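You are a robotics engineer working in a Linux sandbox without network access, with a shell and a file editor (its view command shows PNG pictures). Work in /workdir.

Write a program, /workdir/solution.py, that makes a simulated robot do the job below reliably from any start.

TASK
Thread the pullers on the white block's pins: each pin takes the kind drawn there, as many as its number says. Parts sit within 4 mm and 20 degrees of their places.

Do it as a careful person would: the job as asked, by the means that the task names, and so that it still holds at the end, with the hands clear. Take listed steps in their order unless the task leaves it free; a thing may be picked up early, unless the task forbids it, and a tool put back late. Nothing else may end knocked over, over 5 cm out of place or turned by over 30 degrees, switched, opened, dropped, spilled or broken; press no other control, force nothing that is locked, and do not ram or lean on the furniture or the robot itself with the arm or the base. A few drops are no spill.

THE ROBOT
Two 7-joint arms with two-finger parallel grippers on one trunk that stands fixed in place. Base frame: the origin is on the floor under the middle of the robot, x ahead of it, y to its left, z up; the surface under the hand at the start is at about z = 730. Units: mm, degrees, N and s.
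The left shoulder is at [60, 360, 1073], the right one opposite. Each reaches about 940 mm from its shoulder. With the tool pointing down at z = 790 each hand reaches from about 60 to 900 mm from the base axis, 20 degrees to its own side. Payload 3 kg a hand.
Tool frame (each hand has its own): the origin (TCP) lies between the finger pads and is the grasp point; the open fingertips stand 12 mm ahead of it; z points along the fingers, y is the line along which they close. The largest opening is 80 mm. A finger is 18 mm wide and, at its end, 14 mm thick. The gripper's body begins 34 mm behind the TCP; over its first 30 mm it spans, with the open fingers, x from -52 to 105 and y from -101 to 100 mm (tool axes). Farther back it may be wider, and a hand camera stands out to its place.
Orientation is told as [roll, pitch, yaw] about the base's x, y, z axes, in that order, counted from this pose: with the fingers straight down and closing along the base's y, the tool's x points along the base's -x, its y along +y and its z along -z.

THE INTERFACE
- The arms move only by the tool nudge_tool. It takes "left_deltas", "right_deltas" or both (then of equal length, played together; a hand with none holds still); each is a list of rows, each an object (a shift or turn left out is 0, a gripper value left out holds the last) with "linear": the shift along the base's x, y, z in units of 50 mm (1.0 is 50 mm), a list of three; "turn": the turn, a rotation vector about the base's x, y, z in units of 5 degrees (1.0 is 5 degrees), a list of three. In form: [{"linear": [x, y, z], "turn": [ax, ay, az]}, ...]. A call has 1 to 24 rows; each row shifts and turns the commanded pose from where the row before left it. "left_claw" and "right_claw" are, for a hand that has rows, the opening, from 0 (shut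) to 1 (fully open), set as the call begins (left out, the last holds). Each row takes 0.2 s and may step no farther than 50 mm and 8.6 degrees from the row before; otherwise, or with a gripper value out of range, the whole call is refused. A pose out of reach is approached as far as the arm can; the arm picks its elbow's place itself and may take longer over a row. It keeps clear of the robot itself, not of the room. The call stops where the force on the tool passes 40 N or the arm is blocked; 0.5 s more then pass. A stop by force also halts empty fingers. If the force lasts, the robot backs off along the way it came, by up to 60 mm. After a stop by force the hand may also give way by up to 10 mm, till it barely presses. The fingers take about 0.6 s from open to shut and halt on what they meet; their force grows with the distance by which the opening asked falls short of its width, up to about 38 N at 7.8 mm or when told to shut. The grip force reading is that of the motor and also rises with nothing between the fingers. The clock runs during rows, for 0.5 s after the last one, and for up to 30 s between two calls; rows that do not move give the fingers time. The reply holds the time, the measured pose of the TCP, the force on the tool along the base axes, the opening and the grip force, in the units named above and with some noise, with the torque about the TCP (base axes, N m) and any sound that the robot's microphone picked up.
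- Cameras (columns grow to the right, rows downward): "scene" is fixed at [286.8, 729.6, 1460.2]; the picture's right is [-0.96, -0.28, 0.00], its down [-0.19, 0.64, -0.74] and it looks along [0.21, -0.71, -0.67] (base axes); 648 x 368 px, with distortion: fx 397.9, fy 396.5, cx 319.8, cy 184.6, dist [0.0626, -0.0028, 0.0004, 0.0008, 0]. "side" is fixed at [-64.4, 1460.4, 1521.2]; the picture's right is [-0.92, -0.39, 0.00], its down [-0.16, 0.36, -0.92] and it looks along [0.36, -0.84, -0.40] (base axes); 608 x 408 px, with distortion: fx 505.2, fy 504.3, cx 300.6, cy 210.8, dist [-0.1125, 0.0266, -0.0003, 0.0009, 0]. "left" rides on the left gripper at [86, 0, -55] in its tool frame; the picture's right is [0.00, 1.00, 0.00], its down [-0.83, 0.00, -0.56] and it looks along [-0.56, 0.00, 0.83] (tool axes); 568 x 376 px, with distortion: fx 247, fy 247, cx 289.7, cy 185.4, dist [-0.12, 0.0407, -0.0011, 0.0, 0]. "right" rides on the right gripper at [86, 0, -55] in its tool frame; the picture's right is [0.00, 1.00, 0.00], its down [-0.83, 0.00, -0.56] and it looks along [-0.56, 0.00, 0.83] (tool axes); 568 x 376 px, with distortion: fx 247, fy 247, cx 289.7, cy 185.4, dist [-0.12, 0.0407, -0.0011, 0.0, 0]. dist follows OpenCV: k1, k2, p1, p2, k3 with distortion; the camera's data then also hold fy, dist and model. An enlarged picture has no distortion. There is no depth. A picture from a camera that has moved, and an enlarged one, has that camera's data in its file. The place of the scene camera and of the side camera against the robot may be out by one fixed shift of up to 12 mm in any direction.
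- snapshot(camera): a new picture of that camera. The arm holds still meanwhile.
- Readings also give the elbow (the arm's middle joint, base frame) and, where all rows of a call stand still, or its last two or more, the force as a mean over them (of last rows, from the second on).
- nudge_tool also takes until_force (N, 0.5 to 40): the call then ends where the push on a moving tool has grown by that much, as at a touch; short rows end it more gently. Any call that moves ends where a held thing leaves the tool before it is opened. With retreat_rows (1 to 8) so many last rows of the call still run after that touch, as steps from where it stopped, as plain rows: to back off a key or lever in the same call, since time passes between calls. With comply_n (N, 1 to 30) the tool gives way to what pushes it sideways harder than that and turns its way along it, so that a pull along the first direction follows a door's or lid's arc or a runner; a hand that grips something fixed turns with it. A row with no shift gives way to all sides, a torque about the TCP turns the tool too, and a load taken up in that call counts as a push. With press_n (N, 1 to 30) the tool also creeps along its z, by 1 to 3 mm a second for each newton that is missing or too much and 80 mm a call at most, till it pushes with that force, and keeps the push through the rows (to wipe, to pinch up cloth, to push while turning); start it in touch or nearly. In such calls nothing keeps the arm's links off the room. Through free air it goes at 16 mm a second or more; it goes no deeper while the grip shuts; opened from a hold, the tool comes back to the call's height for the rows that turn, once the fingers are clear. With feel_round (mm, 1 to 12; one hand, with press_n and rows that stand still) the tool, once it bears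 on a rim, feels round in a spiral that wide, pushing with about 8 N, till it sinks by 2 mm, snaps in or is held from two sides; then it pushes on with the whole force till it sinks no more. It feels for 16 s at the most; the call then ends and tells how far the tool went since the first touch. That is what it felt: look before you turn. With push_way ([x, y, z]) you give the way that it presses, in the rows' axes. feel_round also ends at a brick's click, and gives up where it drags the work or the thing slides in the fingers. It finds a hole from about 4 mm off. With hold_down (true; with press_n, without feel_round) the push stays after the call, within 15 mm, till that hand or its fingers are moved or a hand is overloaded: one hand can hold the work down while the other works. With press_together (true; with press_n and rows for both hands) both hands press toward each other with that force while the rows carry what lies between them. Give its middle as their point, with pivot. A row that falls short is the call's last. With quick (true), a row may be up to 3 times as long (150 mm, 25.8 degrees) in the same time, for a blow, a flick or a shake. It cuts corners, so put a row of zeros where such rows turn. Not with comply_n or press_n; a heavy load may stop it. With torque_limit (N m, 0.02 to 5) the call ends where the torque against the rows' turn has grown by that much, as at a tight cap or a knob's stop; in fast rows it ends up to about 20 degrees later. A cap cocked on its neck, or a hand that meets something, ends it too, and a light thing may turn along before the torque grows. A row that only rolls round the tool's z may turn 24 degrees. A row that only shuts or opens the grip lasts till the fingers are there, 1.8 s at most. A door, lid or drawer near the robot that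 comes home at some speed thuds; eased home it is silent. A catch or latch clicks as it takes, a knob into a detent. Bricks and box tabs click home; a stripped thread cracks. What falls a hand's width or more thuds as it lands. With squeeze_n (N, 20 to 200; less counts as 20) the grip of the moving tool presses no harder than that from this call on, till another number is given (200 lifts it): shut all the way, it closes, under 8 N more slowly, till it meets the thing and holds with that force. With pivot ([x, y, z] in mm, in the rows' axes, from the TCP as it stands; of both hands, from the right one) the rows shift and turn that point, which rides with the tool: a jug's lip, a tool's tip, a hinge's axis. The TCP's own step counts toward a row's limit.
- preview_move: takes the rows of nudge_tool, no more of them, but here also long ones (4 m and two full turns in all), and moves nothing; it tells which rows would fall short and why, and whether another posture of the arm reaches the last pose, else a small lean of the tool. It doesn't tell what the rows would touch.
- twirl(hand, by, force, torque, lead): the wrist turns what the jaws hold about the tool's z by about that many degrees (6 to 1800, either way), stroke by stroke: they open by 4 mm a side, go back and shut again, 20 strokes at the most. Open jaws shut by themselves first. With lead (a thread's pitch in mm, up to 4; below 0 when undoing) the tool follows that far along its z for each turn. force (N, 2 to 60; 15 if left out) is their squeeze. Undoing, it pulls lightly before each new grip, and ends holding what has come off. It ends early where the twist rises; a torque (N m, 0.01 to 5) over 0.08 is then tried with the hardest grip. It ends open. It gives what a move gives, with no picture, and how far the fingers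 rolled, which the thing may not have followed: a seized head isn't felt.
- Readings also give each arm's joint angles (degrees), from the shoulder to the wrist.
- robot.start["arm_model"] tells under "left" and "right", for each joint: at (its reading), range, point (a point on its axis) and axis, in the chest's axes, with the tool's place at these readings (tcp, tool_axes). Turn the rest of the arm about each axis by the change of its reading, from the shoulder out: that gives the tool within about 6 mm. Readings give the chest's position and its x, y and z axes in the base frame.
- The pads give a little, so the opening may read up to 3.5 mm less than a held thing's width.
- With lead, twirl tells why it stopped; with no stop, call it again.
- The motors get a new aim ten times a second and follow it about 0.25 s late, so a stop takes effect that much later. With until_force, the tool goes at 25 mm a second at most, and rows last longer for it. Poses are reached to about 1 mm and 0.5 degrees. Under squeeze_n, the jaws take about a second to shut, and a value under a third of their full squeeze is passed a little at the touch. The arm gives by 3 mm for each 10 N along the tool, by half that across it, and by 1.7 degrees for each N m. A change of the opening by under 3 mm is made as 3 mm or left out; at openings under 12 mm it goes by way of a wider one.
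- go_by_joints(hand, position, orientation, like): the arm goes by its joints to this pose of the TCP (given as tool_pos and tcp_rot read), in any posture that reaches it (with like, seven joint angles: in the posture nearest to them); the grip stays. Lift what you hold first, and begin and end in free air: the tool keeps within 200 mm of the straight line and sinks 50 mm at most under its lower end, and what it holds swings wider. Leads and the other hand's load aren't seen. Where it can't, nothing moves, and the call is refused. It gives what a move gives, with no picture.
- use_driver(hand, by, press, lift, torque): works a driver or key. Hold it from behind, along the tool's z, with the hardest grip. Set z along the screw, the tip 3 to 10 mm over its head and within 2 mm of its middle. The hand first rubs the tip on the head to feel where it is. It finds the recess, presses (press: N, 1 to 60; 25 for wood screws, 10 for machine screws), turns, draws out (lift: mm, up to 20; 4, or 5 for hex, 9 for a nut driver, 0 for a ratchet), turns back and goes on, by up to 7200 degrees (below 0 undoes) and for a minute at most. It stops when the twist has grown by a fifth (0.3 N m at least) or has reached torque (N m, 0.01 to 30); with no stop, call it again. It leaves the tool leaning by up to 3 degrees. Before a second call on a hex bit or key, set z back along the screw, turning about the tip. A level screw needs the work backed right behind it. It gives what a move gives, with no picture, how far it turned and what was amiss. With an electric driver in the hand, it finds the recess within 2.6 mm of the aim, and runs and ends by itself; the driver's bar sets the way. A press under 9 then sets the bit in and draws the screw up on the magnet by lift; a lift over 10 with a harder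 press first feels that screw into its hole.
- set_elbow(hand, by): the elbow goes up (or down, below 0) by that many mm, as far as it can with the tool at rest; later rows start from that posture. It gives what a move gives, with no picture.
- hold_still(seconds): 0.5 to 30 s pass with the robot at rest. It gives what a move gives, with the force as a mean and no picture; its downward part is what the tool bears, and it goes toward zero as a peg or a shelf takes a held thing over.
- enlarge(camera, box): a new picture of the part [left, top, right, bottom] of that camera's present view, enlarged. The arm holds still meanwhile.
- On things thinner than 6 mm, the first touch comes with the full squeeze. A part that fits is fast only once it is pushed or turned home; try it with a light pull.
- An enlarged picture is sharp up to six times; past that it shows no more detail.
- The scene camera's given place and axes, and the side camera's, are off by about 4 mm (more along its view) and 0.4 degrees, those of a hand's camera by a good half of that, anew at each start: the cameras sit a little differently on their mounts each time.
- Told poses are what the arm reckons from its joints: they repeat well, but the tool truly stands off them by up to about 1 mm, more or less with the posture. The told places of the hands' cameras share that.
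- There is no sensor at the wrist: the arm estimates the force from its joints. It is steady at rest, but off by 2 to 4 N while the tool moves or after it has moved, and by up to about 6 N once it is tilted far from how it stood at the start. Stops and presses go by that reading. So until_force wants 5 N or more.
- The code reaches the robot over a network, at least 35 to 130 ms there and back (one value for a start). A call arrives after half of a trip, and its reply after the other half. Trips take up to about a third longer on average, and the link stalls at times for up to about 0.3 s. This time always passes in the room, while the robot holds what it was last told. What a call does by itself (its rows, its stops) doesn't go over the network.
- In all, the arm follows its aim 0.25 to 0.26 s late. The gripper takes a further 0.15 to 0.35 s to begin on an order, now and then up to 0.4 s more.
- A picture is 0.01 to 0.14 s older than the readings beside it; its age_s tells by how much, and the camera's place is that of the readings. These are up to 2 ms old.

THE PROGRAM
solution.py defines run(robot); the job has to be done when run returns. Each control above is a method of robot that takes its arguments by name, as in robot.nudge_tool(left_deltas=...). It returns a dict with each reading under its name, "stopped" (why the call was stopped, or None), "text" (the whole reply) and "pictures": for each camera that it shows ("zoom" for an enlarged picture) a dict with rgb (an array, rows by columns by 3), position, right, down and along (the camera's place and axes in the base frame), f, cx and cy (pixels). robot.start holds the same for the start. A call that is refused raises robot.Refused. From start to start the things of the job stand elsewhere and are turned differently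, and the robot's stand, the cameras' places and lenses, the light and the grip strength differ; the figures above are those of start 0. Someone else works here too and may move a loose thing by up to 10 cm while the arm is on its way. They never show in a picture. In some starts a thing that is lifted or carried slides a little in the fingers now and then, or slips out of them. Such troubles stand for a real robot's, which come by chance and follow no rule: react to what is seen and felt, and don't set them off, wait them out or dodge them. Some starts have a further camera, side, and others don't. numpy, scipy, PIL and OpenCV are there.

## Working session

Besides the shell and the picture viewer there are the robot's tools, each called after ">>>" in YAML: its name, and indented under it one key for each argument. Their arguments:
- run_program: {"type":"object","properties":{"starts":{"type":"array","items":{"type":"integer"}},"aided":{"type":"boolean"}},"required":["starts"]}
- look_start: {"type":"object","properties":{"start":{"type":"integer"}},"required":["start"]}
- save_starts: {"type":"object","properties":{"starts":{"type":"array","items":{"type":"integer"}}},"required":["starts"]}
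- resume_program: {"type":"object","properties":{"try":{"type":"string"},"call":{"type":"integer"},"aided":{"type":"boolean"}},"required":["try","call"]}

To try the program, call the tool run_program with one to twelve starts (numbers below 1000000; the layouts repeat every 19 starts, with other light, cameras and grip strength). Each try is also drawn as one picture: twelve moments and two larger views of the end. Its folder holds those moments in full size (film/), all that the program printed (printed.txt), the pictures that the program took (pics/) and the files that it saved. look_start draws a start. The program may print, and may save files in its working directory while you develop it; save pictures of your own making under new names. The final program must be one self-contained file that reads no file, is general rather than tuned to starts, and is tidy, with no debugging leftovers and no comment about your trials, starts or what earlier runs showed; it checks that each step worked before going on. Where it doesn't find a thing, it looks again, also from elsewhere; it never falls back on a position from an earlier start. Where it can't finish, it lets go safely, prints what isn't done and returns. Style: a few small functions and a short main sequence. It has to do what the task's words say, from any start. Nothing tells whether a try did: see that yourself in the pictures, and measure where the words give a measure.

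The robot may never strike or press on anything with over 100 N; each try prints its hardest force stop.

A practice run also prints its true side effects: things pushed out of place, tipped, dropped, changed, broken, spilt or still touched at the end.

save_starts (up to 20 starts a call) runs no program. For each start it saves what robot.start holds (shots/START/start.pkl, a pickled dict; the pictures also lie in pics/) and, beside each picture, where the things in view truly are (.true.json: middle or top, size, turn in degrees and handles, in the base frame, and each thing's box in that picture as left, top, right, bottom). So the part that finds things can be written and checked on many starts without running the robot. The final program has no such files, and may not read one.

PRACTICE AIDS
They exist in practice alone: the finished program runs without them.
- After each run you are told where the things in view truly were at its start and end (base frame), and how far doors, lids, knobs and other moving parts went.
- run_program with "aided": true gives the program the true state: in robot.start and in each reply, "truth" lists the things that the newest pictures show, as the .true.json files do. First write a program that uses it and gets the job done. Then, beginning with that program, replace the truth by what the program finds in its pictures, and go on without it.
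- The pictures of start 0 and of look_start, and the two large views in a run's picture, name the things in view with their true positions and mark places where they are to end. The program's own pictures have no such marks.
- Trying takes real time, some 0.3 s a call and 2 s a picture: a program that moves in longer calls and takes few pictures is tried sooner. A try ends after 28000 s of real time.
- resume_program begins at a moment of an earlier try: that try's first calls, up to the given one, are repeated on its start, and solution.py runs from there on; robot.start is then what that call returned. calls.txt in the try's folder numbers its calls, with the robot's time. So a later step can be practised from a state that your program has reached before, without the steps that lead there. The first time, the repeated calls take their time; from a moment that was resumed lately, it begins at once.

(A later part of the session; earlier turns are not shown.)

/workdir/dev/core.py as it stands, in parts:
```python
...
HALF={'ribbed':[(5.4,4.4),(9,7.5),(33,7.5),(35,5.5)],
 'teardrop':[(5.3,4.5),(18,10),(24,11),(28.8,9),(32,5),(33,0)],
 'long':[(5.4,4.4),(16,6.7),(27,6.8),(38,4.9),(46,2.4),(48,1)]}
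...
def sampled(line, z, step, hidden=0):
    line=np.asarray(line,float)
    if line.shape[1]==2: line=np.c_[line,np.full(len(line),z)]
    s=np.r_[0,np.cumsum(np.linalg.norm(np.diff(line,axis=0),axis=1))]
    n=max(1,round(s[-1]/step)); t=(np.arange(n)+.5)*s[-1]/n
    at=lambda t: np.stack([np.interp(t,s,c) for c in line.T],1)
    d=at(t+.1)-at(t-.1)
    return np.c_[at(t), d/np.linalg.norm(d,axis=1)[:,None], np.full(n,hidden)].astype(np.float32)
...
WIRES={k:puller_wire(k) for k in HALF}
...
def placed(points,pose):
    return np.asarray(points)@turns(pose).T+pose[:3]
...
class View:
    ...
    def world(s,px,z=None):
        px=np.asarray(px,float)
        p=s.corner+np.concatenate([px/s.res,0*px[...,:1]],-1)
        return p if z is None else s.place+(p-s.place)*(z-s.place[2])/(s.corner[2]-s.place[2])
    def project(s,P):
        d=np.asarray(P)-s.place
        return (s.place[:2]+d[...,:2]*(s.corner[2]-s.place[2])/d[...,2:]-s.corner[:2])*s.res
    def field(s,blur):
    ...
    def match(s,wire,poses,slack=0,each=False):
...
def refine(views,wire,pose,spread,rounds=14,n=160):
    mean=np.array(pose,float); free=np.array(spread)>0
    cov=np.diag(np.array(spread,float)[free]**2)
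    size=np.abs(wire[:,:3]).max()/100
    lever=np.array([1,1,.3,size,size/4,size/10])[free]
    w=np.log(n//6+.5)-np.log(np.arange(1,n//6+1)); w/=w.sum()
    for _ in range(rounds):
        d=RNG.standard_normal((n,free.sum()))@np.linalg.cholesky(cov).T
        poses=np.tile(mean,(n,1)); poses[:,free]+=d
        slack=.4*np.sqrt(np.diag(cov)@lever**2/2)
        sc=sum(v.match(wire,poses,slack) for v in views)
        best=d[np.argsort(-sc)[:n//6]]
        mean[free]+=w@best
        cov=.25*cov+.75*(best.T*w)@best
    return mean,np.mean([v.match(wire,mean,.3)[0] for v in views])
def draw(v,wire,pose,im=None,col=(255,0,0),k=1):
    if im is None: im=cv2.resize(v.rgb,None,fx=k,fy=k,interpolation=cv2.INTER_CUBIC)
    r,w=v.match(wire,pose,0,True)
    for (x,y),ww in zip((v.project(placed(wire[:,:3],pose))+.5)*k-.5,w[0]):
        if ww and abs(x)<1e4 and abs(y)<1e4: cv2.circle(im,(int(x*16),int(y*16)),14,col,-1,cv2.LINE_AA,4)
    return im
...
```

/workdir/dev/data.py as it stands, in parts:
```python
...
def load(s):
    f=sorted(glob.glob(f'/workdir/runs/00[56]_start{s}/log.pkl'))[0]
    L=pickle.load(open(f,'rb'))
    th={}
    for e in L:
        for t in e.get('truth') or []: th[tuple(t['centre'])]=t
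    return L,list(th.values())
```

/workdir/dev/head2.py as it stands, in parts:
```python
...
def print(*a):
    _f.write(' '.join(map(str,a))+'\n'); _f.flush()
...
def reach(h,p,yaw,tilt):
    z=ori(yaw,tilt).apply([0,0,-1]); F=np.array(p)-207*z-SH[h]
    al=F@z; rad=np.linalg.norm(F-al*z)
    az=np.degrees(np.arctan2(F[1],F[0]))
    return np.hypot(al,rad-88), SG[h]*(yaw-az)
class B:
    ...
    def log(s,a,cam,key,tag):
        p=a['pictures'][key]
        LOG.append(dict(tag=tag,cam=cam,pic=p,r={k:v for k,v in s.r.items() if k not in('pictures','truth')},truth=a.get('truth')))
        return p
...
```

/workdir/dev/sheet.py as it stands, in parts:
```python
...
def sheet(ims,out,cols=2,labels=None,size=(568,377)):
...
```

View /workdir/v/a.png

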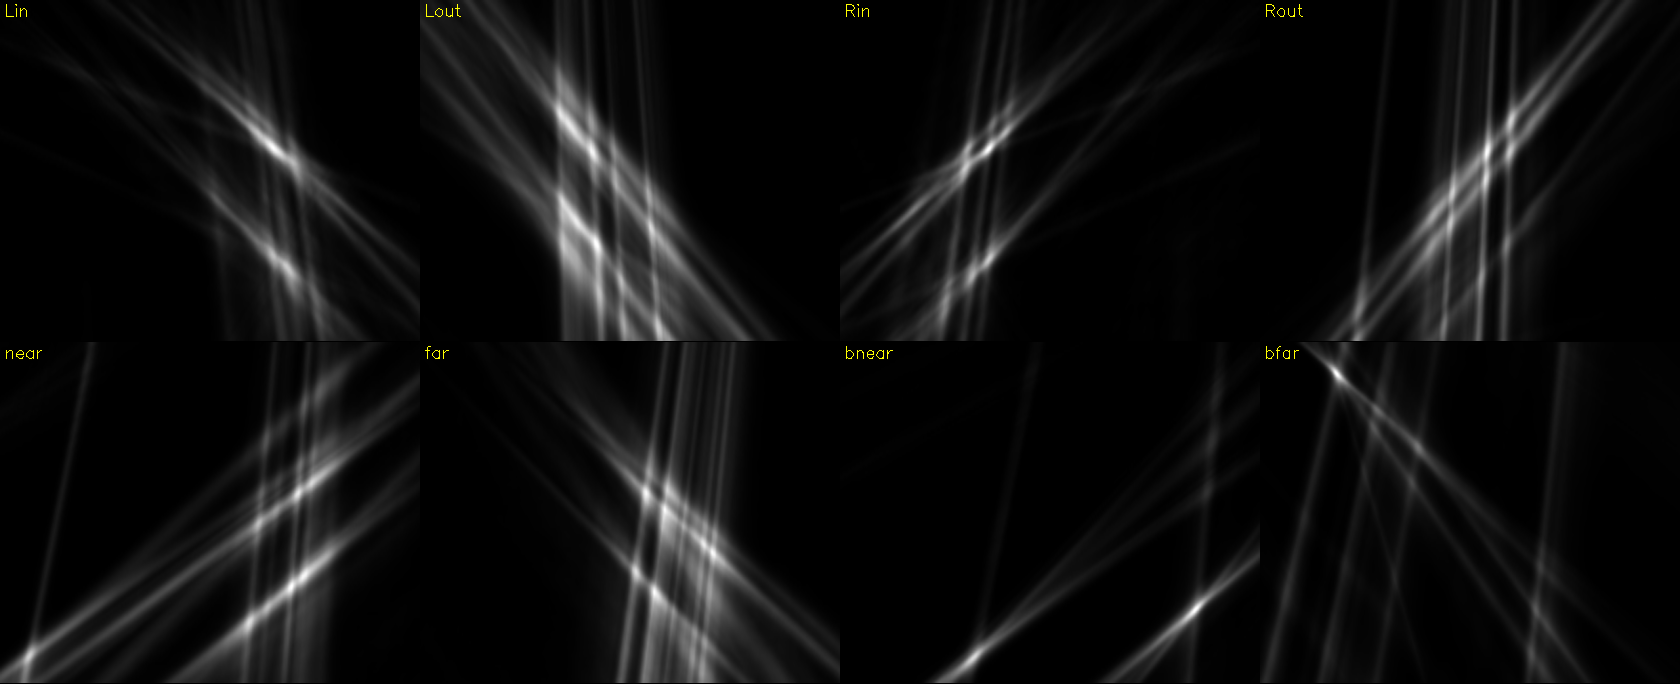

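```bash
cd /workdir
cat >> dev/core.py <<'E'
def rectangle(hx,hy): return np.array([(hx,hy),(hx,-hy),(-hx,-hy),(-hx,hy),(hx,hy)],float)
BLOCK=sampled(rectangle(94.5,145.5),784,8)
TRAY=np.concatenate([sampled(rectangle(162.5,117.5),761,20),sampled(rectangle(158.5,113.5),761,20),sampled(rectangle(158.5,113.5)[::-1],743,20,1)])
BOARD=sampled(rectangle(167.2,424.5),739,16)
def card(w=215,lean=30):
    t=150*np.tan(np.radians(lean))
    return sampled([(t,w,880),(0,w,730),(0,-w,730),(t,-w,880)],0,8)
CARD=card()
EDGE=sampled([(0,450),(0,-450)],730,15)
for w in (BLOCK,TRAY,BOARD,CARD,EDGE): pass
def grid(*axes):
    return np.stack(np.meshgrid(*axes,indexing='ij'),-1).reshape(-1,len(axes)).astype(float)
def span(half,step): return np.arange(-(half//step),half//step+1)*step
def search(views,wire,about,reach,step,keep=6):
    offsets=grid(span(reach[0],step[0]),span(reach[1],step[1]),[0],span(reach[2],step[2]),[0],[0])
    poses=np.c_[placed(offsets[:,:3],about),offsets[:,3:]+about[3:]]
    sc=np.concatenate([sum(v.match(wire,part,step[0]/2) for v in views) for part in np.array_split(poses,len(poses)//5000+1)])
    fits=[]
    for _ in range(keep):
        i=sc.argmax(); fits.append(refine(views,wire,poses[i],[step[0]/2,step[1]/2,0,step[2]/2,0,0],8,80))
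        sc[(abs(offsets[:,[0,1,3]]-offsets[i,[0,1,3]])<=1.5*np.array(step)).all(1)]=-9
    return max(fits,key=lambda f:f[1])
E
sed -i 's/size=np.abs(wire\[:,:3\]).max()\/100/size=np.abs(wire[:,:2]).max()\/100/' dev/core.py
cat > dev/t5.py <<'E'
import sys,pickle,time; sys.path.insert(0,'dev')
from core import *; from sheet import *; from data import *
np.set_printoptions(suppress=True,precision=1)
C=pickle.load(open('dev/cal.pkl','rb'))
ims=[]
for s in range(19):
    L,T=load(s); bx,by=L[0]['block']; t0=time.time()
    vs=[View(e['pic'],np.array([bx+50,by,750.]),(330,520),C[s][e['cam']],res=.8) for e in L if e['tag'] in('first','wide')]
    b,sb=search(vs,BLOCK,np.array([bx+10,by-10,0,0,0,0]),(40,40,20),(4,4,2))
    o=[s,b[[0,1,3]]-[bx,by,0],round(sb,2)]; F=[(BLOCK,b)]
    for w,off,r,st in((BOARD,(0,0),(60,60,3),(3,3,1)),(TRAY,(0,290),(60,60,6),(3,3,1.5)),(TRAY,(0,-290),(60,60,6),(3,3,1.5)),(CARD,(200,0),(100,250,24),(5,12,2)),(EDGE,(-300,0),(75,0,2),(3,1,.5))):
        p,sc=search(vs,w,np.r_[placed([*off,0],b),b[3:]],r,st); o+=[p[[0,1,3]]-b[[0,1,3]],round(sc,2)]; F.append((w,p))
    print(*o,round(time.time()-t0,1))
    if s%2==0:
        im=None
        for w,p in F: im=draw(vs[0],w,p,im)
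        ims.append(im.transpose(1,0,2)[::-1,::-1].copy())
sheet(ims[:9],'v/a.png',3,size=(624,396))
E
python3 dev/t5.py
```

```text
0 [-0.2  0.3  0. ] 0.58 [-35.2 -10.    0.1] 0.32 [-35.7 300.2   0.1] 0.41 [ -34.  -299.6    0.1] 0.37 [196.  -18.9   2.8] 0.45 [-244.5   -0.2    0.2] 0.46 2.6
1 [0.6 1.6 0.2] 0.56 [-34.9 -11.1  -0.3] 0.25 [-36.6 299.7  -0.1] 0.39 [ -34.2 -300.1   -0.1] 0.32 [188.4  14.7  -2.9] 0.43 [-244.8   -0.2    0. ] 0.26 2.5
2 [-0.4 -0.3  0. ] 0.74 [-34.7  -7.1   0.2] 0.4 [-35.2 300.    0. ] 0.46 [ -34.6 -300.4    0.1] 0.44 [207.2 -18.1   7.5] 0.51 [-244.     6.1    0. ] 0.56 2.6
3 [-0.3 -1.1 -0. ] 0.68 [-34.9 -10.    0. ] 0.39 [-35.4 299.7   0. ] 0.47 [ -34.7 -299.9    0.1] 0.44 [199.  -30.   -5.9] 0.43 [-244.     0.9   -0. ] 0.53 2.5
4 [-0.2  1.6  0. ] 0.55 [-35.2 -10.7   0.4] 0.34 [-35.7 295.5  -0.1] 0.36 [ -34.1 -299.7    0. ] 0.41 [198.7  -1.8 -12.6] 0.48 [-244.6    5.9    0.1] 0.46 2.2
5 [-1.6 -1.  -0. ] 0.62 [-33.9 -12.5   0.3] 0.32 [-34.6 299.9   0. ] 0.41 [ -34.7 -300.2    0.1] 0.42 [205.9 -13.3   1.2] 0.41 [-244.1   -1.5   -0. ] 0.25 2.4
6 [-1.9  0.4  0. ] 0.7 [-33.7  -7.8   0.4] 0.35 [-35.2 299.8   0.1] 0.48 [ -33.8 -299.9    0.1] 0.5 [199.4  60.6  -4.5] 0.51 [-242.8   -2.3    0.1] 0.27 2.3
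7 [-2.   0.4  0.1] 0.59 [-34.4 -11.3   0.2] 0.33 [-35.  298.6  -0.1] 0.38 [ -32.9 -300.     0.2] 0.34 [184.  -12.1  -0.6] 0.5 [-243.2    8.1    0.3] 0.25 2.3
8 [-1.1 -0.4  0. ] 0.64 [-34.4  -7.3  -0.2] 0.31 [-34.7 300.1  -0. ] 0.43 [ -34.9 -300.2    0.1] 0.39 [214.8  -1.3  -6.1] 0.52 [-243.3   -0.3   -0. ] 0.23 2.3
9 [-0.3 -0.6 -0.3] 0.62 [-35.4 -11.8  -0.6] 0.35 [-34.2 299.7   0.1] 0.48 [ -34.7 -300.3    0.3] 0.36 [215.7  13.9  -6.4] 0.47 [-244.     4.7    0.3] 0.51 2.3
10 [-0.7  0.2 -0. ] 0.72 [-35.2 -11.8  -0.1] 0.39 [-35.9 299.9   0.1] 0.47 [ -35.6 -300.7    0. ] 0.39 [218.    4.3  -8.2] 0.45 [-244.8    0.8    0. ] 0.47 2.7
11 [-3.2  2.3  0. ] 0.56 [-34.6  -9.8  -0.2] 0.32 [-36.6 298.3  -0. ] 0.44 [ -34.5 -300.5    0.1] 0.35 [236.3  44.7   1. ] 0.43 [-224.6   -6.4    0.1] 0.5 2.4
12 [-0.8  0.1 -0.2] 0.51 [-34.9   4.3  -0.1] 0.33 [-32.9 295.9  -0.1] 0.37 [ -33.2 -300.9   -0.1] 0.29 [217.2  -8.7  -4.1] 0.41 [-244.     5.1   -0.2] 0.28 2.2
13 [-2.3  0.4  0. ] 0.69 [-31.   -8.5   0.1] 0.35 [-35.1 300.    0.1] 0.41 [ -34.4 -300.4    0. ] 0.48 [219.4   3.  -12.1] 0.48 [-244.6    0.6   -0. ] 0.26 2.2
14 [-0.5  1.1 -0. ] 0.66 [-35.3  -6.9  -0.3] 0.33 [-35.4 299.9   0. ] 0.5 [ -35.7 -300.3    0.1] 0.39 [215.1  75.7  -3. ] 0.42 [-244.4    0.5   -0.1] 0.46 2.6
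15 [-0.4  1.1  0. ] 0.69 [-35.5  -8.1  -0. ] 0.4 [-36.4 299.7   0.1] 0.44 [ -34.8 -300.1   -0. ] 0.43 [207.3  65.   -9.1] 0.43 [-245.1    1.6   -0. ] 0.58 2.7
16 [-0.4 -0.8  0. ] 0.71 [-31.6 -13.8   0.1] 0.31 [-35.5 300.1   0. ] 0.48 [ -34.7 -300.    -0. ] 0.41 [211.4  86.8  -0.3] 0.45 [-244.5   -2.2    0. ] 0.29 2.8
17 [-0.5 -0.3  0. ] 0.7 [-34.5   6.6  -0.4] 0.3 [-35.5 299.9   0.2] 0.4 [ -34.4 -300.7   -0. ] 0.38 [193.  -26.    0.9] 0.52 [-243.8   -0.3   -0. ] 0.26 2.9
18 [ 0.3  0.1 -0. ] 0.67 [-31.   -8.2   0. ] 0.33 [-34.5 299.6  -0. ] 0.38 [ -34.8 -300.8   -0. ] 0.37 [190.7  -9.6   2.2] 0.43 [-245.8    1.5    0. ] 0.26 2.9
```

View /workdir/v/a.png

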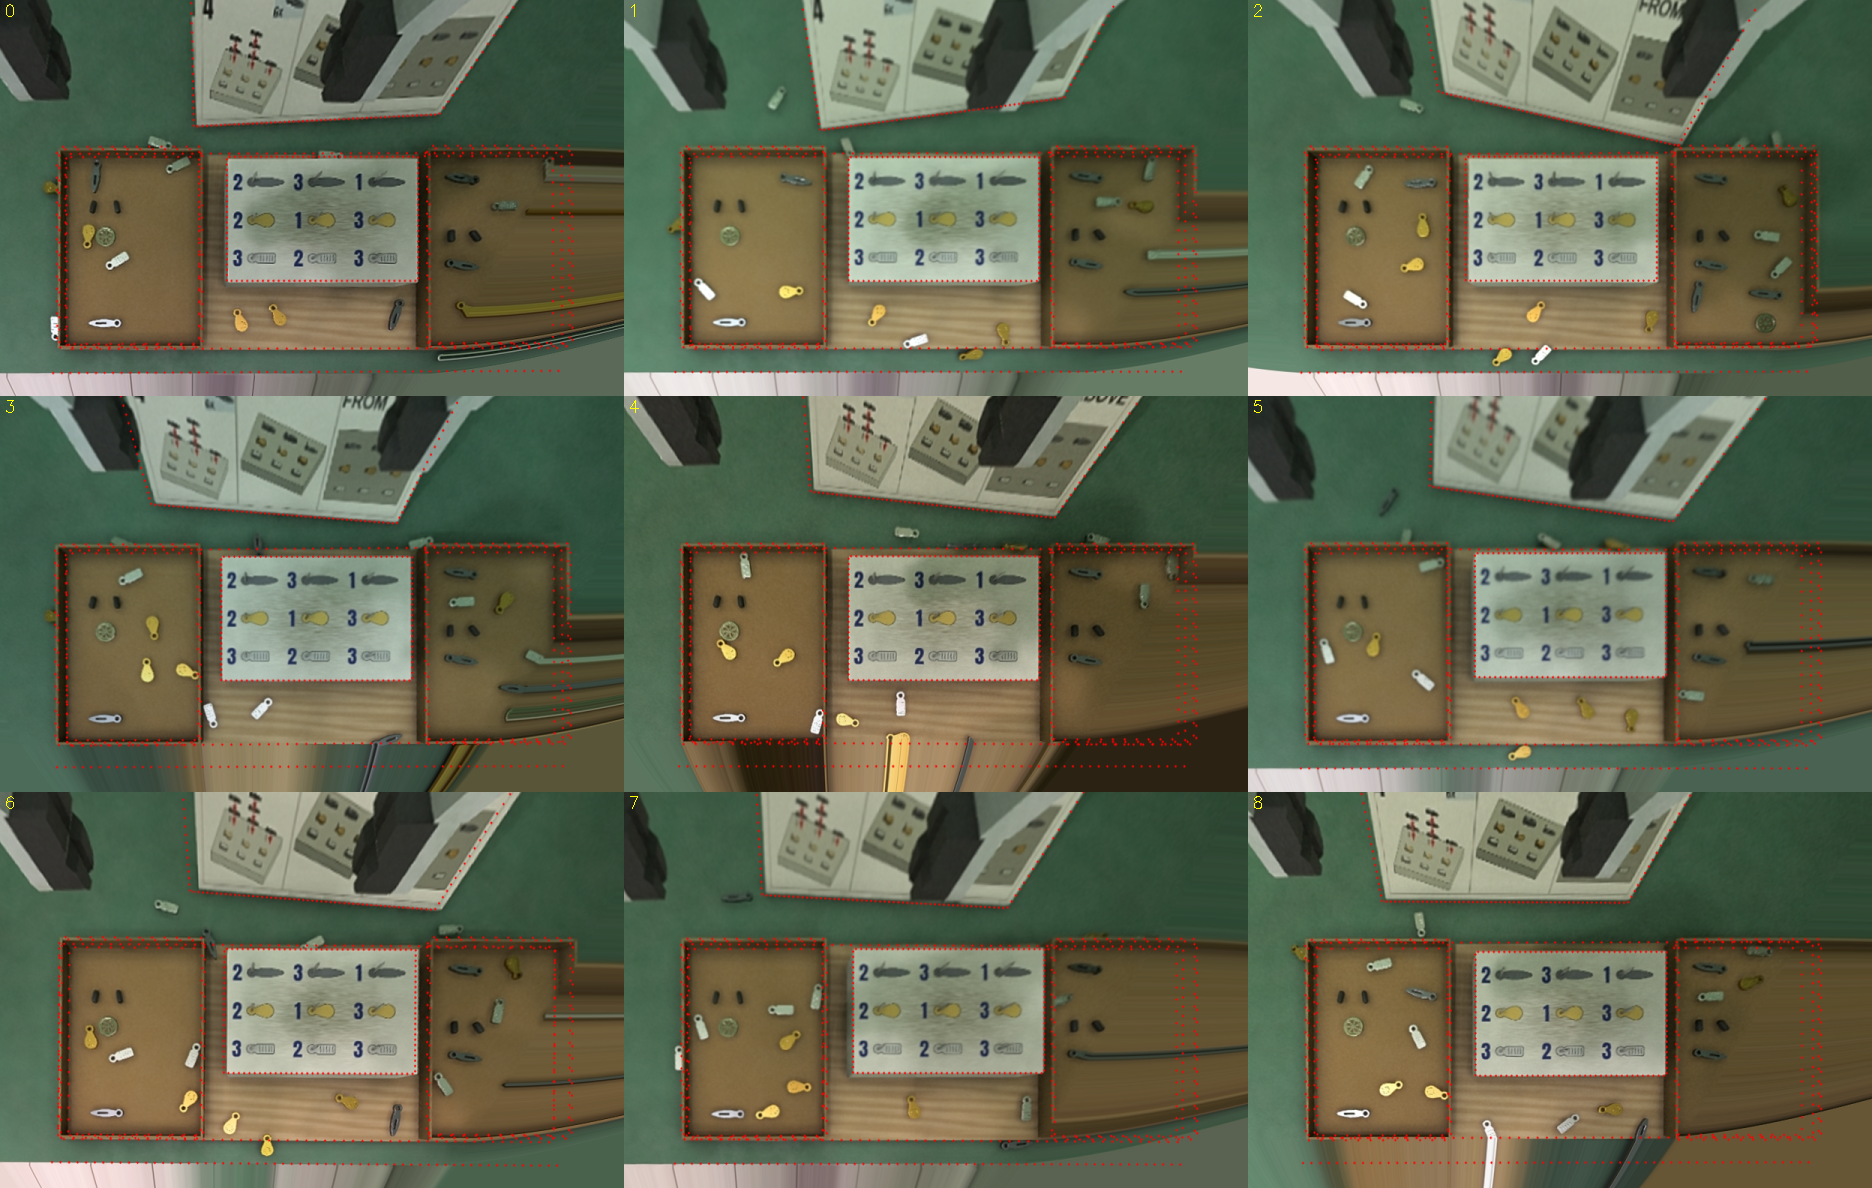

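```bash
cd /workdir; cat >> dev/core.py <<'E'
MIDDLE={'ribbed':14,'teardrop':13,'long':20.5}
def eye_spots(view,keep=30):
    d=grid(*[span(int(9*view.res),1)]*2)[:,::-1]/view.res
    r=np.hypot(*d.T)+1e-6
    rings=[np.exp(-2*(r-a)**2) for a in(3.6,6.9)]
    ring=sum(g/g.sum() for g in rings)/2
    n=int(np.sqrt(len(d)))
    f=view.field(1)
    score=sum(cv2.filter2D(f[...,i],-1,(ring*k/r**2).reshape(n,n)) for i,k in enumerate((d[:,0]**2-d[:,1]**2,2*d[:,0]*d[:,1])))
    peaks=np.argwhere((score==ndimage.maximum_filter(score,int(5*view.res)))&(score>.1))
    order=np.argsort(-score[tuple(peaks.T)])[:keep]
    return peaks[order,::-1],score[tuple(peaks[order].T)]
LEANS=[(0,0),(20,0),(-20,0),(0,35),(0,-35),(20,30),(20,-30),(-20,30),(-20,-30)]
def identify(views,eye,kinds=HALF):
    poses=np.array([[*eye,yaw,*lean] for yaw in range(0,360,6) for lean in LEANS])
    fits=[]
    for kind in kinds:
        sc=sum(v.match(WIRES[kind],poses,.8) for v in views)/len(views)
        fits.append((sc.max(),kind,poses[sc.argmax()]))
    top=max(f[0] for f in fits)
    if top<.22: return None
    out=[]
    for sc,kind,p in fits:
        if sc>.8*top:
            p,s=refine(views,WIRES[kind],p,[.7,.7,0,3,8,12],9,90); out.append((s,kind,p,sc))
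    return max(out,key=lambda f:f[0])
E
cat > dev/t6.py <<'E'
import sys,pickle,time; sys.path.insert(0,'dev')
from core import *; from sheet import *; from data import *
np.set_printoptions(suppress=True,precision=1)
C=pickle.load(open('dev/cal.pkl','rb'))
D={}
for s in eval(sys.argv[1]):
    L,T=load(s); bx,by=L[0]['block']; t0=time.time()
    def floor(p):
        x,y=p[0]-bx+35,abs(p[1]-by)
        if abs(x-35)<95 and y<146: return 784
        if x<-212 or x>225 and y<250 and 0: return 0
        if abs(x)<160 and abs(y-300)<115: return 743
        return 739 if abs(x)<167 and y<425 else 730
    det=[]
    for i,e in enumerate(L):
        if e['tag']!='survey': continue
        v=View(e['pic'],np.r_[e['pic']['position'][:2],745.],(140,200),C[s][e['cam']])
        for k,(px,rs) in enumerate(zip(*eye_spots(v))):
            z=floor(v.world(px))
            if z in(0,784): continue
            f=identify([v],v.world(px,z+5)-[0,0,5])
            if f:
                c=placed([MIDDLE[f[1]],0,2.5],f[2])
                tr=[t for t in T if np.hypot(*(c-t['centre'])[:2])<7 and t['name'].startswith(f[1])]
                det.append(dict(s=f[0],kind=f[1],pose=f[2],c=c,coarse=f[3],ring=rs,rank=k,view=i,true=bool(tr)))
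    det.sort(key=lambda d:-d['s']); keep=[]
    for d in det:
        if all(np.hypot(*(d['c']-k['c'])[:2])>11 for k in keep): keep.append(d)
    D[s]=keep
    miss=[t for t in T if not any(k['true'] and np.hypot(*(k['c']-t['centre'])[:2])<7 for k in keep)]
    print(s,round(time.time()-t0),' '.join(f"{k['kind'][0].upper() if k['true'] else k['kind'][0]}{k['s']*100:.0f}" for k in keep[:26]),'miss',[(t['name'][:4],t['centre']) for t in miss],'rank',max(k['rank'] for k in keep[:20]),'ring',round(min(k['ring'] for k in keep[:20]),2),'coarse',round(min(k['coarse'] for k in keep[:20]),2),flush=True)
pickle.dump(D,open(f'dev/det{sys.argv[2]}.pkl','wb'))
E
export OMP_NUM_THREADS=1 OPENBLAS_NUM_THREADS=1; python3 dev/t6.py "range(10)" a > /tmp/a.txt & python3 dev/t6.py "range(10,19)" b > /tmp/b.txt; wait; cat /tmp/a.txt /tmp/b.txt
```

```text
0 4 R79 R74 l73 l73 R73 l72 R72 l71 L71 T70 L69 T68 l67 l67 R67 l67 R67 T67 R66 T66 T66 l66 T65 R60 l58 l52 miss [] rank 24 ring 0.15 coarse 0.32
1 4 l79 l79 R77 T72 L72 l72 R71 R71 l70 T70 L70 R70 R69 l68 l68 T68 T67 R67 T67 l64 R64 R64 l63 l62 T62 l59 miss [] rank 21 ring 0.12 coarse 0.23
2 5 R77 T76 l76 l76 R76 l75 l75 L74 l74 r74 l73 l73 l73 R73 l72 R72 R72 l72 l71 T70 T70 T70 T69 l69 L69 l67 miss [] rank 29 ring 0.13 coarse 0.25
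3 5 R77 R77 R74 R74 R73 l73 l71 l71 L71 T71 l70 T69 L69 T69 T68 T68 l68 R68 T66 R64 l64 R64 l63 l60 l57 l56 miss [] rank 8 ring 0.24 coarse 0.31
4 5 l83 l78 R76 l75 R74 l74 R73 T72 T72 l71 R71 l71 L71 R71 T70 l69 L69 T68 R68 T68 T67 R66 R66 l61 l61 l60 miss [] rank 28 ring 0.15 coarse 0.28
5 5 l90 l83 l81 l80 R79 R76 l72 L72 l72 R70 l70 R70 R69 T69 T69 L67 R67 T67 R67 l67 T66 R66 l66 T66 l64 l63 miss [] rank 27 ring 0.14 coarse 0.26
6 5 R79 r79 R77 R75 L75 l75 l73 l73 R73 L72 T72 R71 R71 T71 T70 l70 l70 R69 L69 l69 r68 T68 T67 R66 l66 l65 miss [] rank 26 ring 0.14 coarse 0.28
7 4 R79 R79 l78 T77 l75 R74 T74 T73 R73 R72 R70 R70 T70 T70 L70 l70 l69 T69 L68 l66 r66 l65 l64 l62 R62 l57 miss [] rank 28 ring 0.12 coarse 0.24
8 5 R72 R72 R71 R71 L70 L70 R70 R70 l70 l69 T69 T68 l67 L67 T66 T66 R65 R62 l61 T59 l58 l57 l54 l49 l49 l49 miss [] rank 20 ring 0.15 coarse 0.21
9 5 l77 l77 R75 R75 T75 l74 L74 l73 T73 l73 R73 R71 l71 R71 T71 R70 r69 L69 l69 T69 R68 l68 T67 R66 l65 T61 miss [] rank 29 ring 0.15 coarse 0.24
10 4 l81 l78 R77 T76 R74 R74 R73 r73 R73 L73 l73 R72 L71 T70 l70 T70 R69 l68 T67 R67 l66 T65 l63 T61 l55 l53 miss [] rank 28 ring 0.13 coarse 0.29
11 5 l88 R77 L76 R74 R73 R73 T73 l73 L72 R72 T72 l72 T71 T71 R71 l70 R70 l70 L70 l69 T68 R67 r66 T56 l55 l53 miss [] rank 26 ring 0.15 coarse 0.26
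12 5 l79 l78 l77 l76 l75 r75 l74 l73 T73 l73 R72 R72 R72 L71 l71 R71 R71 R71 R70 T70 R69 L69 T67 T67 l66 T65 miss [] rank 21 ring 0.12 coarse 0.24
13 5 l80 l78 r78 r77 T76 R76 R76 R74 R73 l73 T72 R72 L72 R71 L70 R70 T70 l69 R69 T69 l69 T67 T64 l63 l62 l60 miss [] rank 23 ring 0.14 coarse 0.25
14 5 R79 R78 R78 l77 l75 l75 l74 R74 R73 l73 L72 T71 T71 T71 T71 l70 R70 l70 R69 L69 T69 T68 l68 R67 l66 l66 miss [] rank 29 ring 0.14 coarse 0.24
15 5 l91 l81 l79 l77 R77 R76 T75 R73 T73 L73 l73 l72 l71 l70 l70 L70 R70 T68 R67 R67 T67 T67 R66 T65 l65 l65 miss [] rank 25 ring 0.15 coarse 0.28
16 4 l77 R75 R75 R73 R72 L72 T71 R71 l71 l70 T70 R70 L69 R69 R68 T67 l66 T65 l64 T64 T61 l54 l53 r53 l49 l49 miss [] rank 23 ring 0.13 coarse 0.34
17 4 R76 l76 L76 T76 R75 T74 l74 R74 T74 r73 R73 L72 l72 T72 l71 L69 R68 T68 R68 T68 R62 R62 l50 r50 r36 r36 miss [] rank 28 ring 0.15 coarse 0.25
18 5 L79 T77 l76 R76 R75 R73 R72 l72 R71 L70 T70 T70 R70 R70 L70 T70 R68 l68 l68 T68 l68 r68 T67 l66 r58 l57 miss [] rank 26 ring 0.14 coarse 0.24
```

```bash
cd /workdir; cat >> dev/core.py <<'E'
def quality(views,kind,pose):
    w=WIRES[kind]; top=w[w[:,6]==0]
    eye=np.hypot(top[:,0],top[:,1])<7.2
    parts=[top[eye],top[~eye&(top[:,1]>0)],top[~eye&(top[:,1]<0)]]
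    return max(min(v.match(p,pose,.4)[0] for p in parts) for v in views)
E
sed -i "s/det.append(dict(s=f\[0\],/det.append(dict(s=quality([v],f[1],f[2]),s0=f[0],/" dev/t6.py
export OMP_NUM_THREADS=1 OPENBLAS_NUM_THREADS=1; python3 dev/t6.py "range(10)" a > /tmp/a.txt & python3 dev/t6.py "range(10,19)" b > /tmp/b.txt; wait; cat /tmp/a.txt /tmp/b.txt
```

```text
0 5 l82 l79 l78 R77 R76 L76 R76 l75 T74 L73 T72 R70 R70 T70 l68 l66 T63 T62 l61 R61 R60 l60 T59 l56 l54 l51 miss [] rank 24 ring 0.15 coarse 0.32
1 5 l90 R77 l77 T76 L76 R75 R75 T75 l75 T75 R74 T73 L72 R72 R71 T70 l68 l67 l66 l66 R65 T65 l64 R63 l58 l50 miss [] rank 29 ring 0.11 coarse 0.23
2 5 l91 l86 l85 l84 r84 l83 l82 l79 T77 l77 l76 T73 T72 R70 R70 L69 R69 R69 l69 l69 l67 T67 l67 L66 l64 T63 miss [] rank 29 ring 0.13 coarse 0.25
3 6 l80 R79 l78 R77 T76 l75 R75 T75 R75 l74 L73 T71 R70 T70 L69 l69 R62 R60 T60 l60 l57 T56 R56 l55 l52 l51 miss [] rank 11 ring 0.18 coarse 0.31
4 6 l90 l83 l81 T78 T77 l76 l75 T74 T74 R73 L72 L72 R71 R70 R69 T67 l67 l66 l66 R64 l64 R63 T61 R61 l59 R58 miss [] rank 28 ring 0.13 coarse 0.25
5 6 l93 l92 l87 l81 l77 R77 R76 L76 T76 R75 l74 l74 T74 R73 T71 L71 T71 l70 l69 R67 l63 T63 T63 R61 R61 l58 miss [] rank 27 ring 0.14 coarse 0.26
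6 5 l81 T79 T79 l77 l76 l76 R76 l75 R75 L75 L74 T73 l73 l73 R73 T72 T71 R70 T69 l69 r69 R69 l65 l65 L64 R63 miss [] rank 28 ring 0.14 coarse 0.28
7 5 l89 l78 T77 R75 l74 T73 T73 R73 R73 l72 L72 T70 R69 l69 R69 R68 T66 T66 L65 l64 r63 R62 l58 l56 l54 R51 miss [] rank 28 ring 0.12 coarse 0.24
8 5 l81 l78 R74 T72 R69 R68 L67 l65 R64 T62 R62 T61 L61 R61 T60 l59 L58 R58 T55 l54 l53 R51 l49 l49 l49 l48 miss [] rank 20 ring 0.11 coarse 0.21
9 5 l87 l86 l85 r80 R78 l76 R75 T74 R73 l73 l69 T68 T68 L67 l67 R67 R67 R67 T66 l66 l66 T65 l65 l65 T65 L64 miss [] rank 29 ring 0.15 coarse 0.24
10 6 l86 l79 L78 L77 R76 l76 T74 T73 R73 T71 l71 r71 l69 R69 T67 l66 R65 R65 R64 R63 l60 T60 T59 R57 l53 l50 miss [] rank 28 ring 0.13 coarse 0.29
11 6 l91 l78 L78 l78 l77 l76 L76 T75 l72 R71 R71 R70 R69 R69 T68 L68 T67 T67 R64 R64 T61 R61 r58 T51 l49 l49 miss [] rank 26 ring 0.15 coarse 0.26
12 6 l89 r87 l84 l83 l80 l80 l78 l76 L75 R75 L75 R73 T73 R71 R71 R71 R70 l70 R69 T67 T66 T64 l63 T63 R62 l61 miss [] rank 21 ring 0.12 coarse 0.24
13 5 l92 r88 l77 L75 T75 T74 R72 r72 L72 l72 T71 l70 R70 R69 l69 R69 l68 R68 R67 T67 T67 T67 t64 l63 R59 R59 miss [] rank 23 ring 0.14 coarse 0.25
14 5 l87 l85 l81 T79 T76 l76 T76 l75 T75 R74 l74 T74 R74 L74 R74 r72 R71 l71 l71 L71 l70 l70 l69 T68 l64 R62 miss [] rank 29 ring 0.12 coarse 0.24
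15 6 l94 l90 l81 l81 l80 l74 l73 R72 l72 l71 t71 T70 R69 R68 l68 T68 T68 T68 l67 R66 T66 L65 T64 L63 l62 l59 miss [] rank 28 ring 0.14 coarse 0.25
16 5 l78 R76 L75 T75 R75 R74 L73 T73 R73 l73 R70 l70 R69 R66 l66 T65 T65 R64 T63 l63 T60 r59 l54 l50 l45 l44 miss [] rank 23 ring 0.13 coarse 0.34
17 5 l82 l76 T75 R74 l73 L73 T72 R72 T71 R71 T70 L69 T69 L68 r67 R65 l63 T62 R61 R59 R57 l54 R50 l29 l28 r26 miss [] rank 28 ring 0.15 coarse 0.25
18 6 l79 T77 l77 R76 L75 L75 T75 T74 l72 L70 l70 R70 R70 T69 R68 R66 T65 R64 T64 R64 r63 l61 l58 R56 l55 r54 miss [] rank 27 ring 0.14 coarse 0.24
```

```bash
cd /workdir; python3 - <<'E'
s=open('dev/core.py').read()
s=s.replace("sc=sum(v.match(wire,poses,slack) for v in views)\n","sc=sum(v.match(wire,poses,slack) for v in views)-np.maximum(0,np.hypot(*poses[:,4:].T)-48)\n")
open('dev/core.py','w').write(s)
E
export OMP_NUM_THREADS=1 OPENBLAS_NUM_THREADS=1; python3 dev/t6.py "range(10)" a > /tmp/a.txt & python3 dev/t6.py "range(10,19)" b > /tmp/b.txt; wait; cat /tmp/a.txt /tmp/b.txt
```

```text
0 5 l78 R77 R76 L76 R76 T74 L73 T72 R70 R70 T70 l66 T63 T62 l61 R61 R60 T59 l56 R50 l26 l26 l24 l24 l24 l24 miss [] rank 4 ring 0.45 coarse 0.5
1 5 R77 T76 L76 R75 R75 T75 T75 R74 T73 L72 R72 R71 T70 l68 l67 R65 T65 l64 R63 l58 r26 l25 l24 l24 l23 l23 miss [] rank 3 ring 0.38 coarse 0.49
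2 5 T77 l77 T73 T72 R70 R70 L69 R69 R69 l69 l69 T67 L66 T63 R62 l58 R58 R57 R52 T47 l32 l28 l26 r26 l26 l25 miss [] rank 6 ring 0.43 coarse 0.49
3 6 l80 R79 l78 R77 T76 R75 T75 R75 l74 L73 T71 R70 T70 L69 R62 R60 T60 l60 T56 R56 r36 l30 l27 l26 l26 l26 miss [] rank 5 ring 0.43 coarse 0.5
4 5 T78 T77 l76 l75 T74 T74 R73 L72 L72 R71 R70 R69 T67 l66 R64 l64 R63 T61 R61 R58 l34 r31 l29 r28 t28 l28 miss [] rank 6 ring 0.45 coarse 0.51
5 5 l77 R77 R76 L76 T76 R75 T74 R73 T71 L71 T71 l70 l69 R67 T63 T63 R61 R61 R54 L51 l32 l26 r25 l25 l25 l24 miss [] rank 5 ring 0.44 coarse 0.5
6 6 T79 T79 l76 R76 R75 L75 L74 T73 l73 R73 T72 T71 R70 T69 R69 L64 R63 R62 R54 l53 r34 l33 l30 l29 r24 l24 miss [] rank 4 ring 0.42 coarse 0.5
7 5 l78 T77 R75 T73 T73 R73 R73 l72 L72 T70 R69 l69 R69 R68 T66 T66 L65 R62 l54 R51 l37 t37 r33 l31 t26 r26 miss [] rank 5 ring 0.44 coarse 0.5
8 5 R74 T72 R69 R68 L67 l65 R64 T62 R62 T61 L61 R61 T60 L58 R58 T55 R51 l49 T45 l40 l26 l25 l25 l24 l24 l24 miss [] rank 6 ring 0.35 coarse 0.47
9 5 R78 l76 R75 T74 R73 l69 T68 T68 L67 l67 R67 R67 R67 T66 T65 l65 T65 L64 R60 R56 l29 l27 l26 r25 l24 l24 miss [] rank 5 ring 0.47 coarse 0.49
10 6 l79 L78 L77 R76 l76 T74 T73 R73 T71 l71 l69 R69 T67 R65 R65 R64 R63 T60 T59 R57 l32 l29 l28 l26 l24 r24 miss [] rank 4 ring 0.43 coarse 0.46
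11 6 L78 l78 l76 L76 T75 l72 R71 R71 R70 R69 R69 T68 L68 T67 T67 R64 R64 T61 R61 T51 l30 l29 r28 l27 l27 l26 miss [] rank 5 ring 0.42 coarse 0.52
12 5 l78 L75 R75 L75 R73 T73 R71 R71 R71 R70 l70 R69 T67 T66 T64 T63 R62 l61 l60 T44 l32 l28 l27 l26 l26 l25 miss [] rank 5 ring 0.46 coarse 0.51
13 5 L75 T75 T74 R72 L72 l72 T71 l70 R70 R69 l69 R69 R68 R67 T67 T67 T67 R59 R59 l56 l30 l28 l27 l26 l26 l25 miss [] rank 6 ring 0.47 coarse 0.49
14 5 T79 T76 l76 T76 l75 T75 R74 T74 R74 L74 R74 R71 L71 T68 l64 R62 R62 R60 R59 l59 l29 l27 l27 l26 r25 l23 miss [] rank 3 ring 0.47 coarse 0.52
15 6 l80 R72 l72 l71 T70 R69 R68 l68 T68 T68 T68 R66 T66 L65 T64 L63 R57 R56 R56 R50 r33 l32 l28 l27 r27 l27 miss [] rank 5 ring 0.46 coarse 0.5
16 5 l78 R76 L75 T75 R75 R74 L73 T73 R73 l73 R70 l70 R69 R66 T65 T65 R64 T63 l63 T60 l27 l26 l23 l23 l23 l22 miss [] rank 4 ring 0.48 coarse 0.5
17 5 l76 T75 R74 l73 L73 T72 R72 T71 R71 T70 L69 T69 L68 R65 l63 T62 R61 R59 R57 R50 l29 l28 l26 l25 l25 l25 miss [] rank 5 ring 0.36 coarse 0.46
18 6 T77 l77 R76 L75 L75 T75 T74 l72 L70 R70 R70 T69 R68 R66 T65 R64 T64 R64 l61 R56 l32 l27 l27 r26 l26 l25 miss [] rank 5 ring 0.46 coarse 0.48
```

```bash
cd /workdir
cat > dev/t7.py <<'E'
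import sys,pickle,time; sys.path.insert(0,'dev')
from core import *; from sheet import *; from data import *
C=pickle.load(open('dev/cal.pkl','rb'))
def box(hx,hy,z0,z1,x=0,y=0): return grid([x-hx,x+hx],[y-hy,y+hy],[z0,z1])
def loose(v,b):
    im=cv2.GaussianBlur(v.rgb,(0,0),.7)
    bg=cv2.medianBlur(im,int(55*v.res)|1)
    diff=np.abs(np.log((im+15.)/(bg+15.))).max(2)
    v.field(0)
    sharp=v.strength*v.res>np.maximum(.07,4*np.median(v.strength[v.valid])*v.res)
    fixed=np.zeros(diff.shape,np.uint8)
    B=[box(94.5,145.5,739,784)]
    for y in(-300,300):
        B+=[box(2,117.5,739,761,-35+d,y) for d in(-160.5,160.5)]+[box(162.5,2,739,761,-35,y+d) for d in(-115.5,115.5)]
    B+=[box(0,424.5,730,739,-35+d) for d in(-167,167)]+[box(167,0,730,739,-35,d) for d in(-424.5,424.5)]
    for q in B: cv2.fillConvexPoly(fixed,cv2.convexHull(v.project(q+[*b[:2],0]).round().astype(np.int32)),1)
    disc=lambda mm: cv2.getStructuringElement(cv2.MORPH_ELLIPSE,(int(2*mm*v.res)|1,)*2)
    fixed=cv2.dilate(fixed,disc(2.5))>0
    m=(sharp&~fixed&(cv2.dilate(diff,disc(1))>.2)).astype(np.uint8)
    m=cv2.morphologyEx(m,cv2.MORPH_CLOSE,disc(6))
    m=cv2.morphologyEx(m,cv2.MORPH_OPEN,disc(2))
    return m>0,sharp&~fixed
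ims=[]
for s in eval(sys.argv[1]):
    L,T=load(s); bx,by=L[0]['block']
    S=[e for e in L if e['tag']=='survey']
    for i in eval(sys.argv[2]):
        e=S[i]
        v=View(e['pic'],np.r_[e['pic']['position'][:2],745.],(140,200),C[s][e['cam']])
        m,sh=loose(v,(bx-.5,by))
        im=v.rgb.copy(); im[sh]=(0,0,255); im[m&~ndimage.binary_erosion(m)]=(255,0,0)
        ims.append(im.transpose(1,0,2)[::-1,::-1].copy())
sheet(ims,'v/a.png',4,size=(470,330))
E
python3 dev/t7.py "[0,3,9,12,17]" "[0,2,8,10]"
```

```text
(no output)
```

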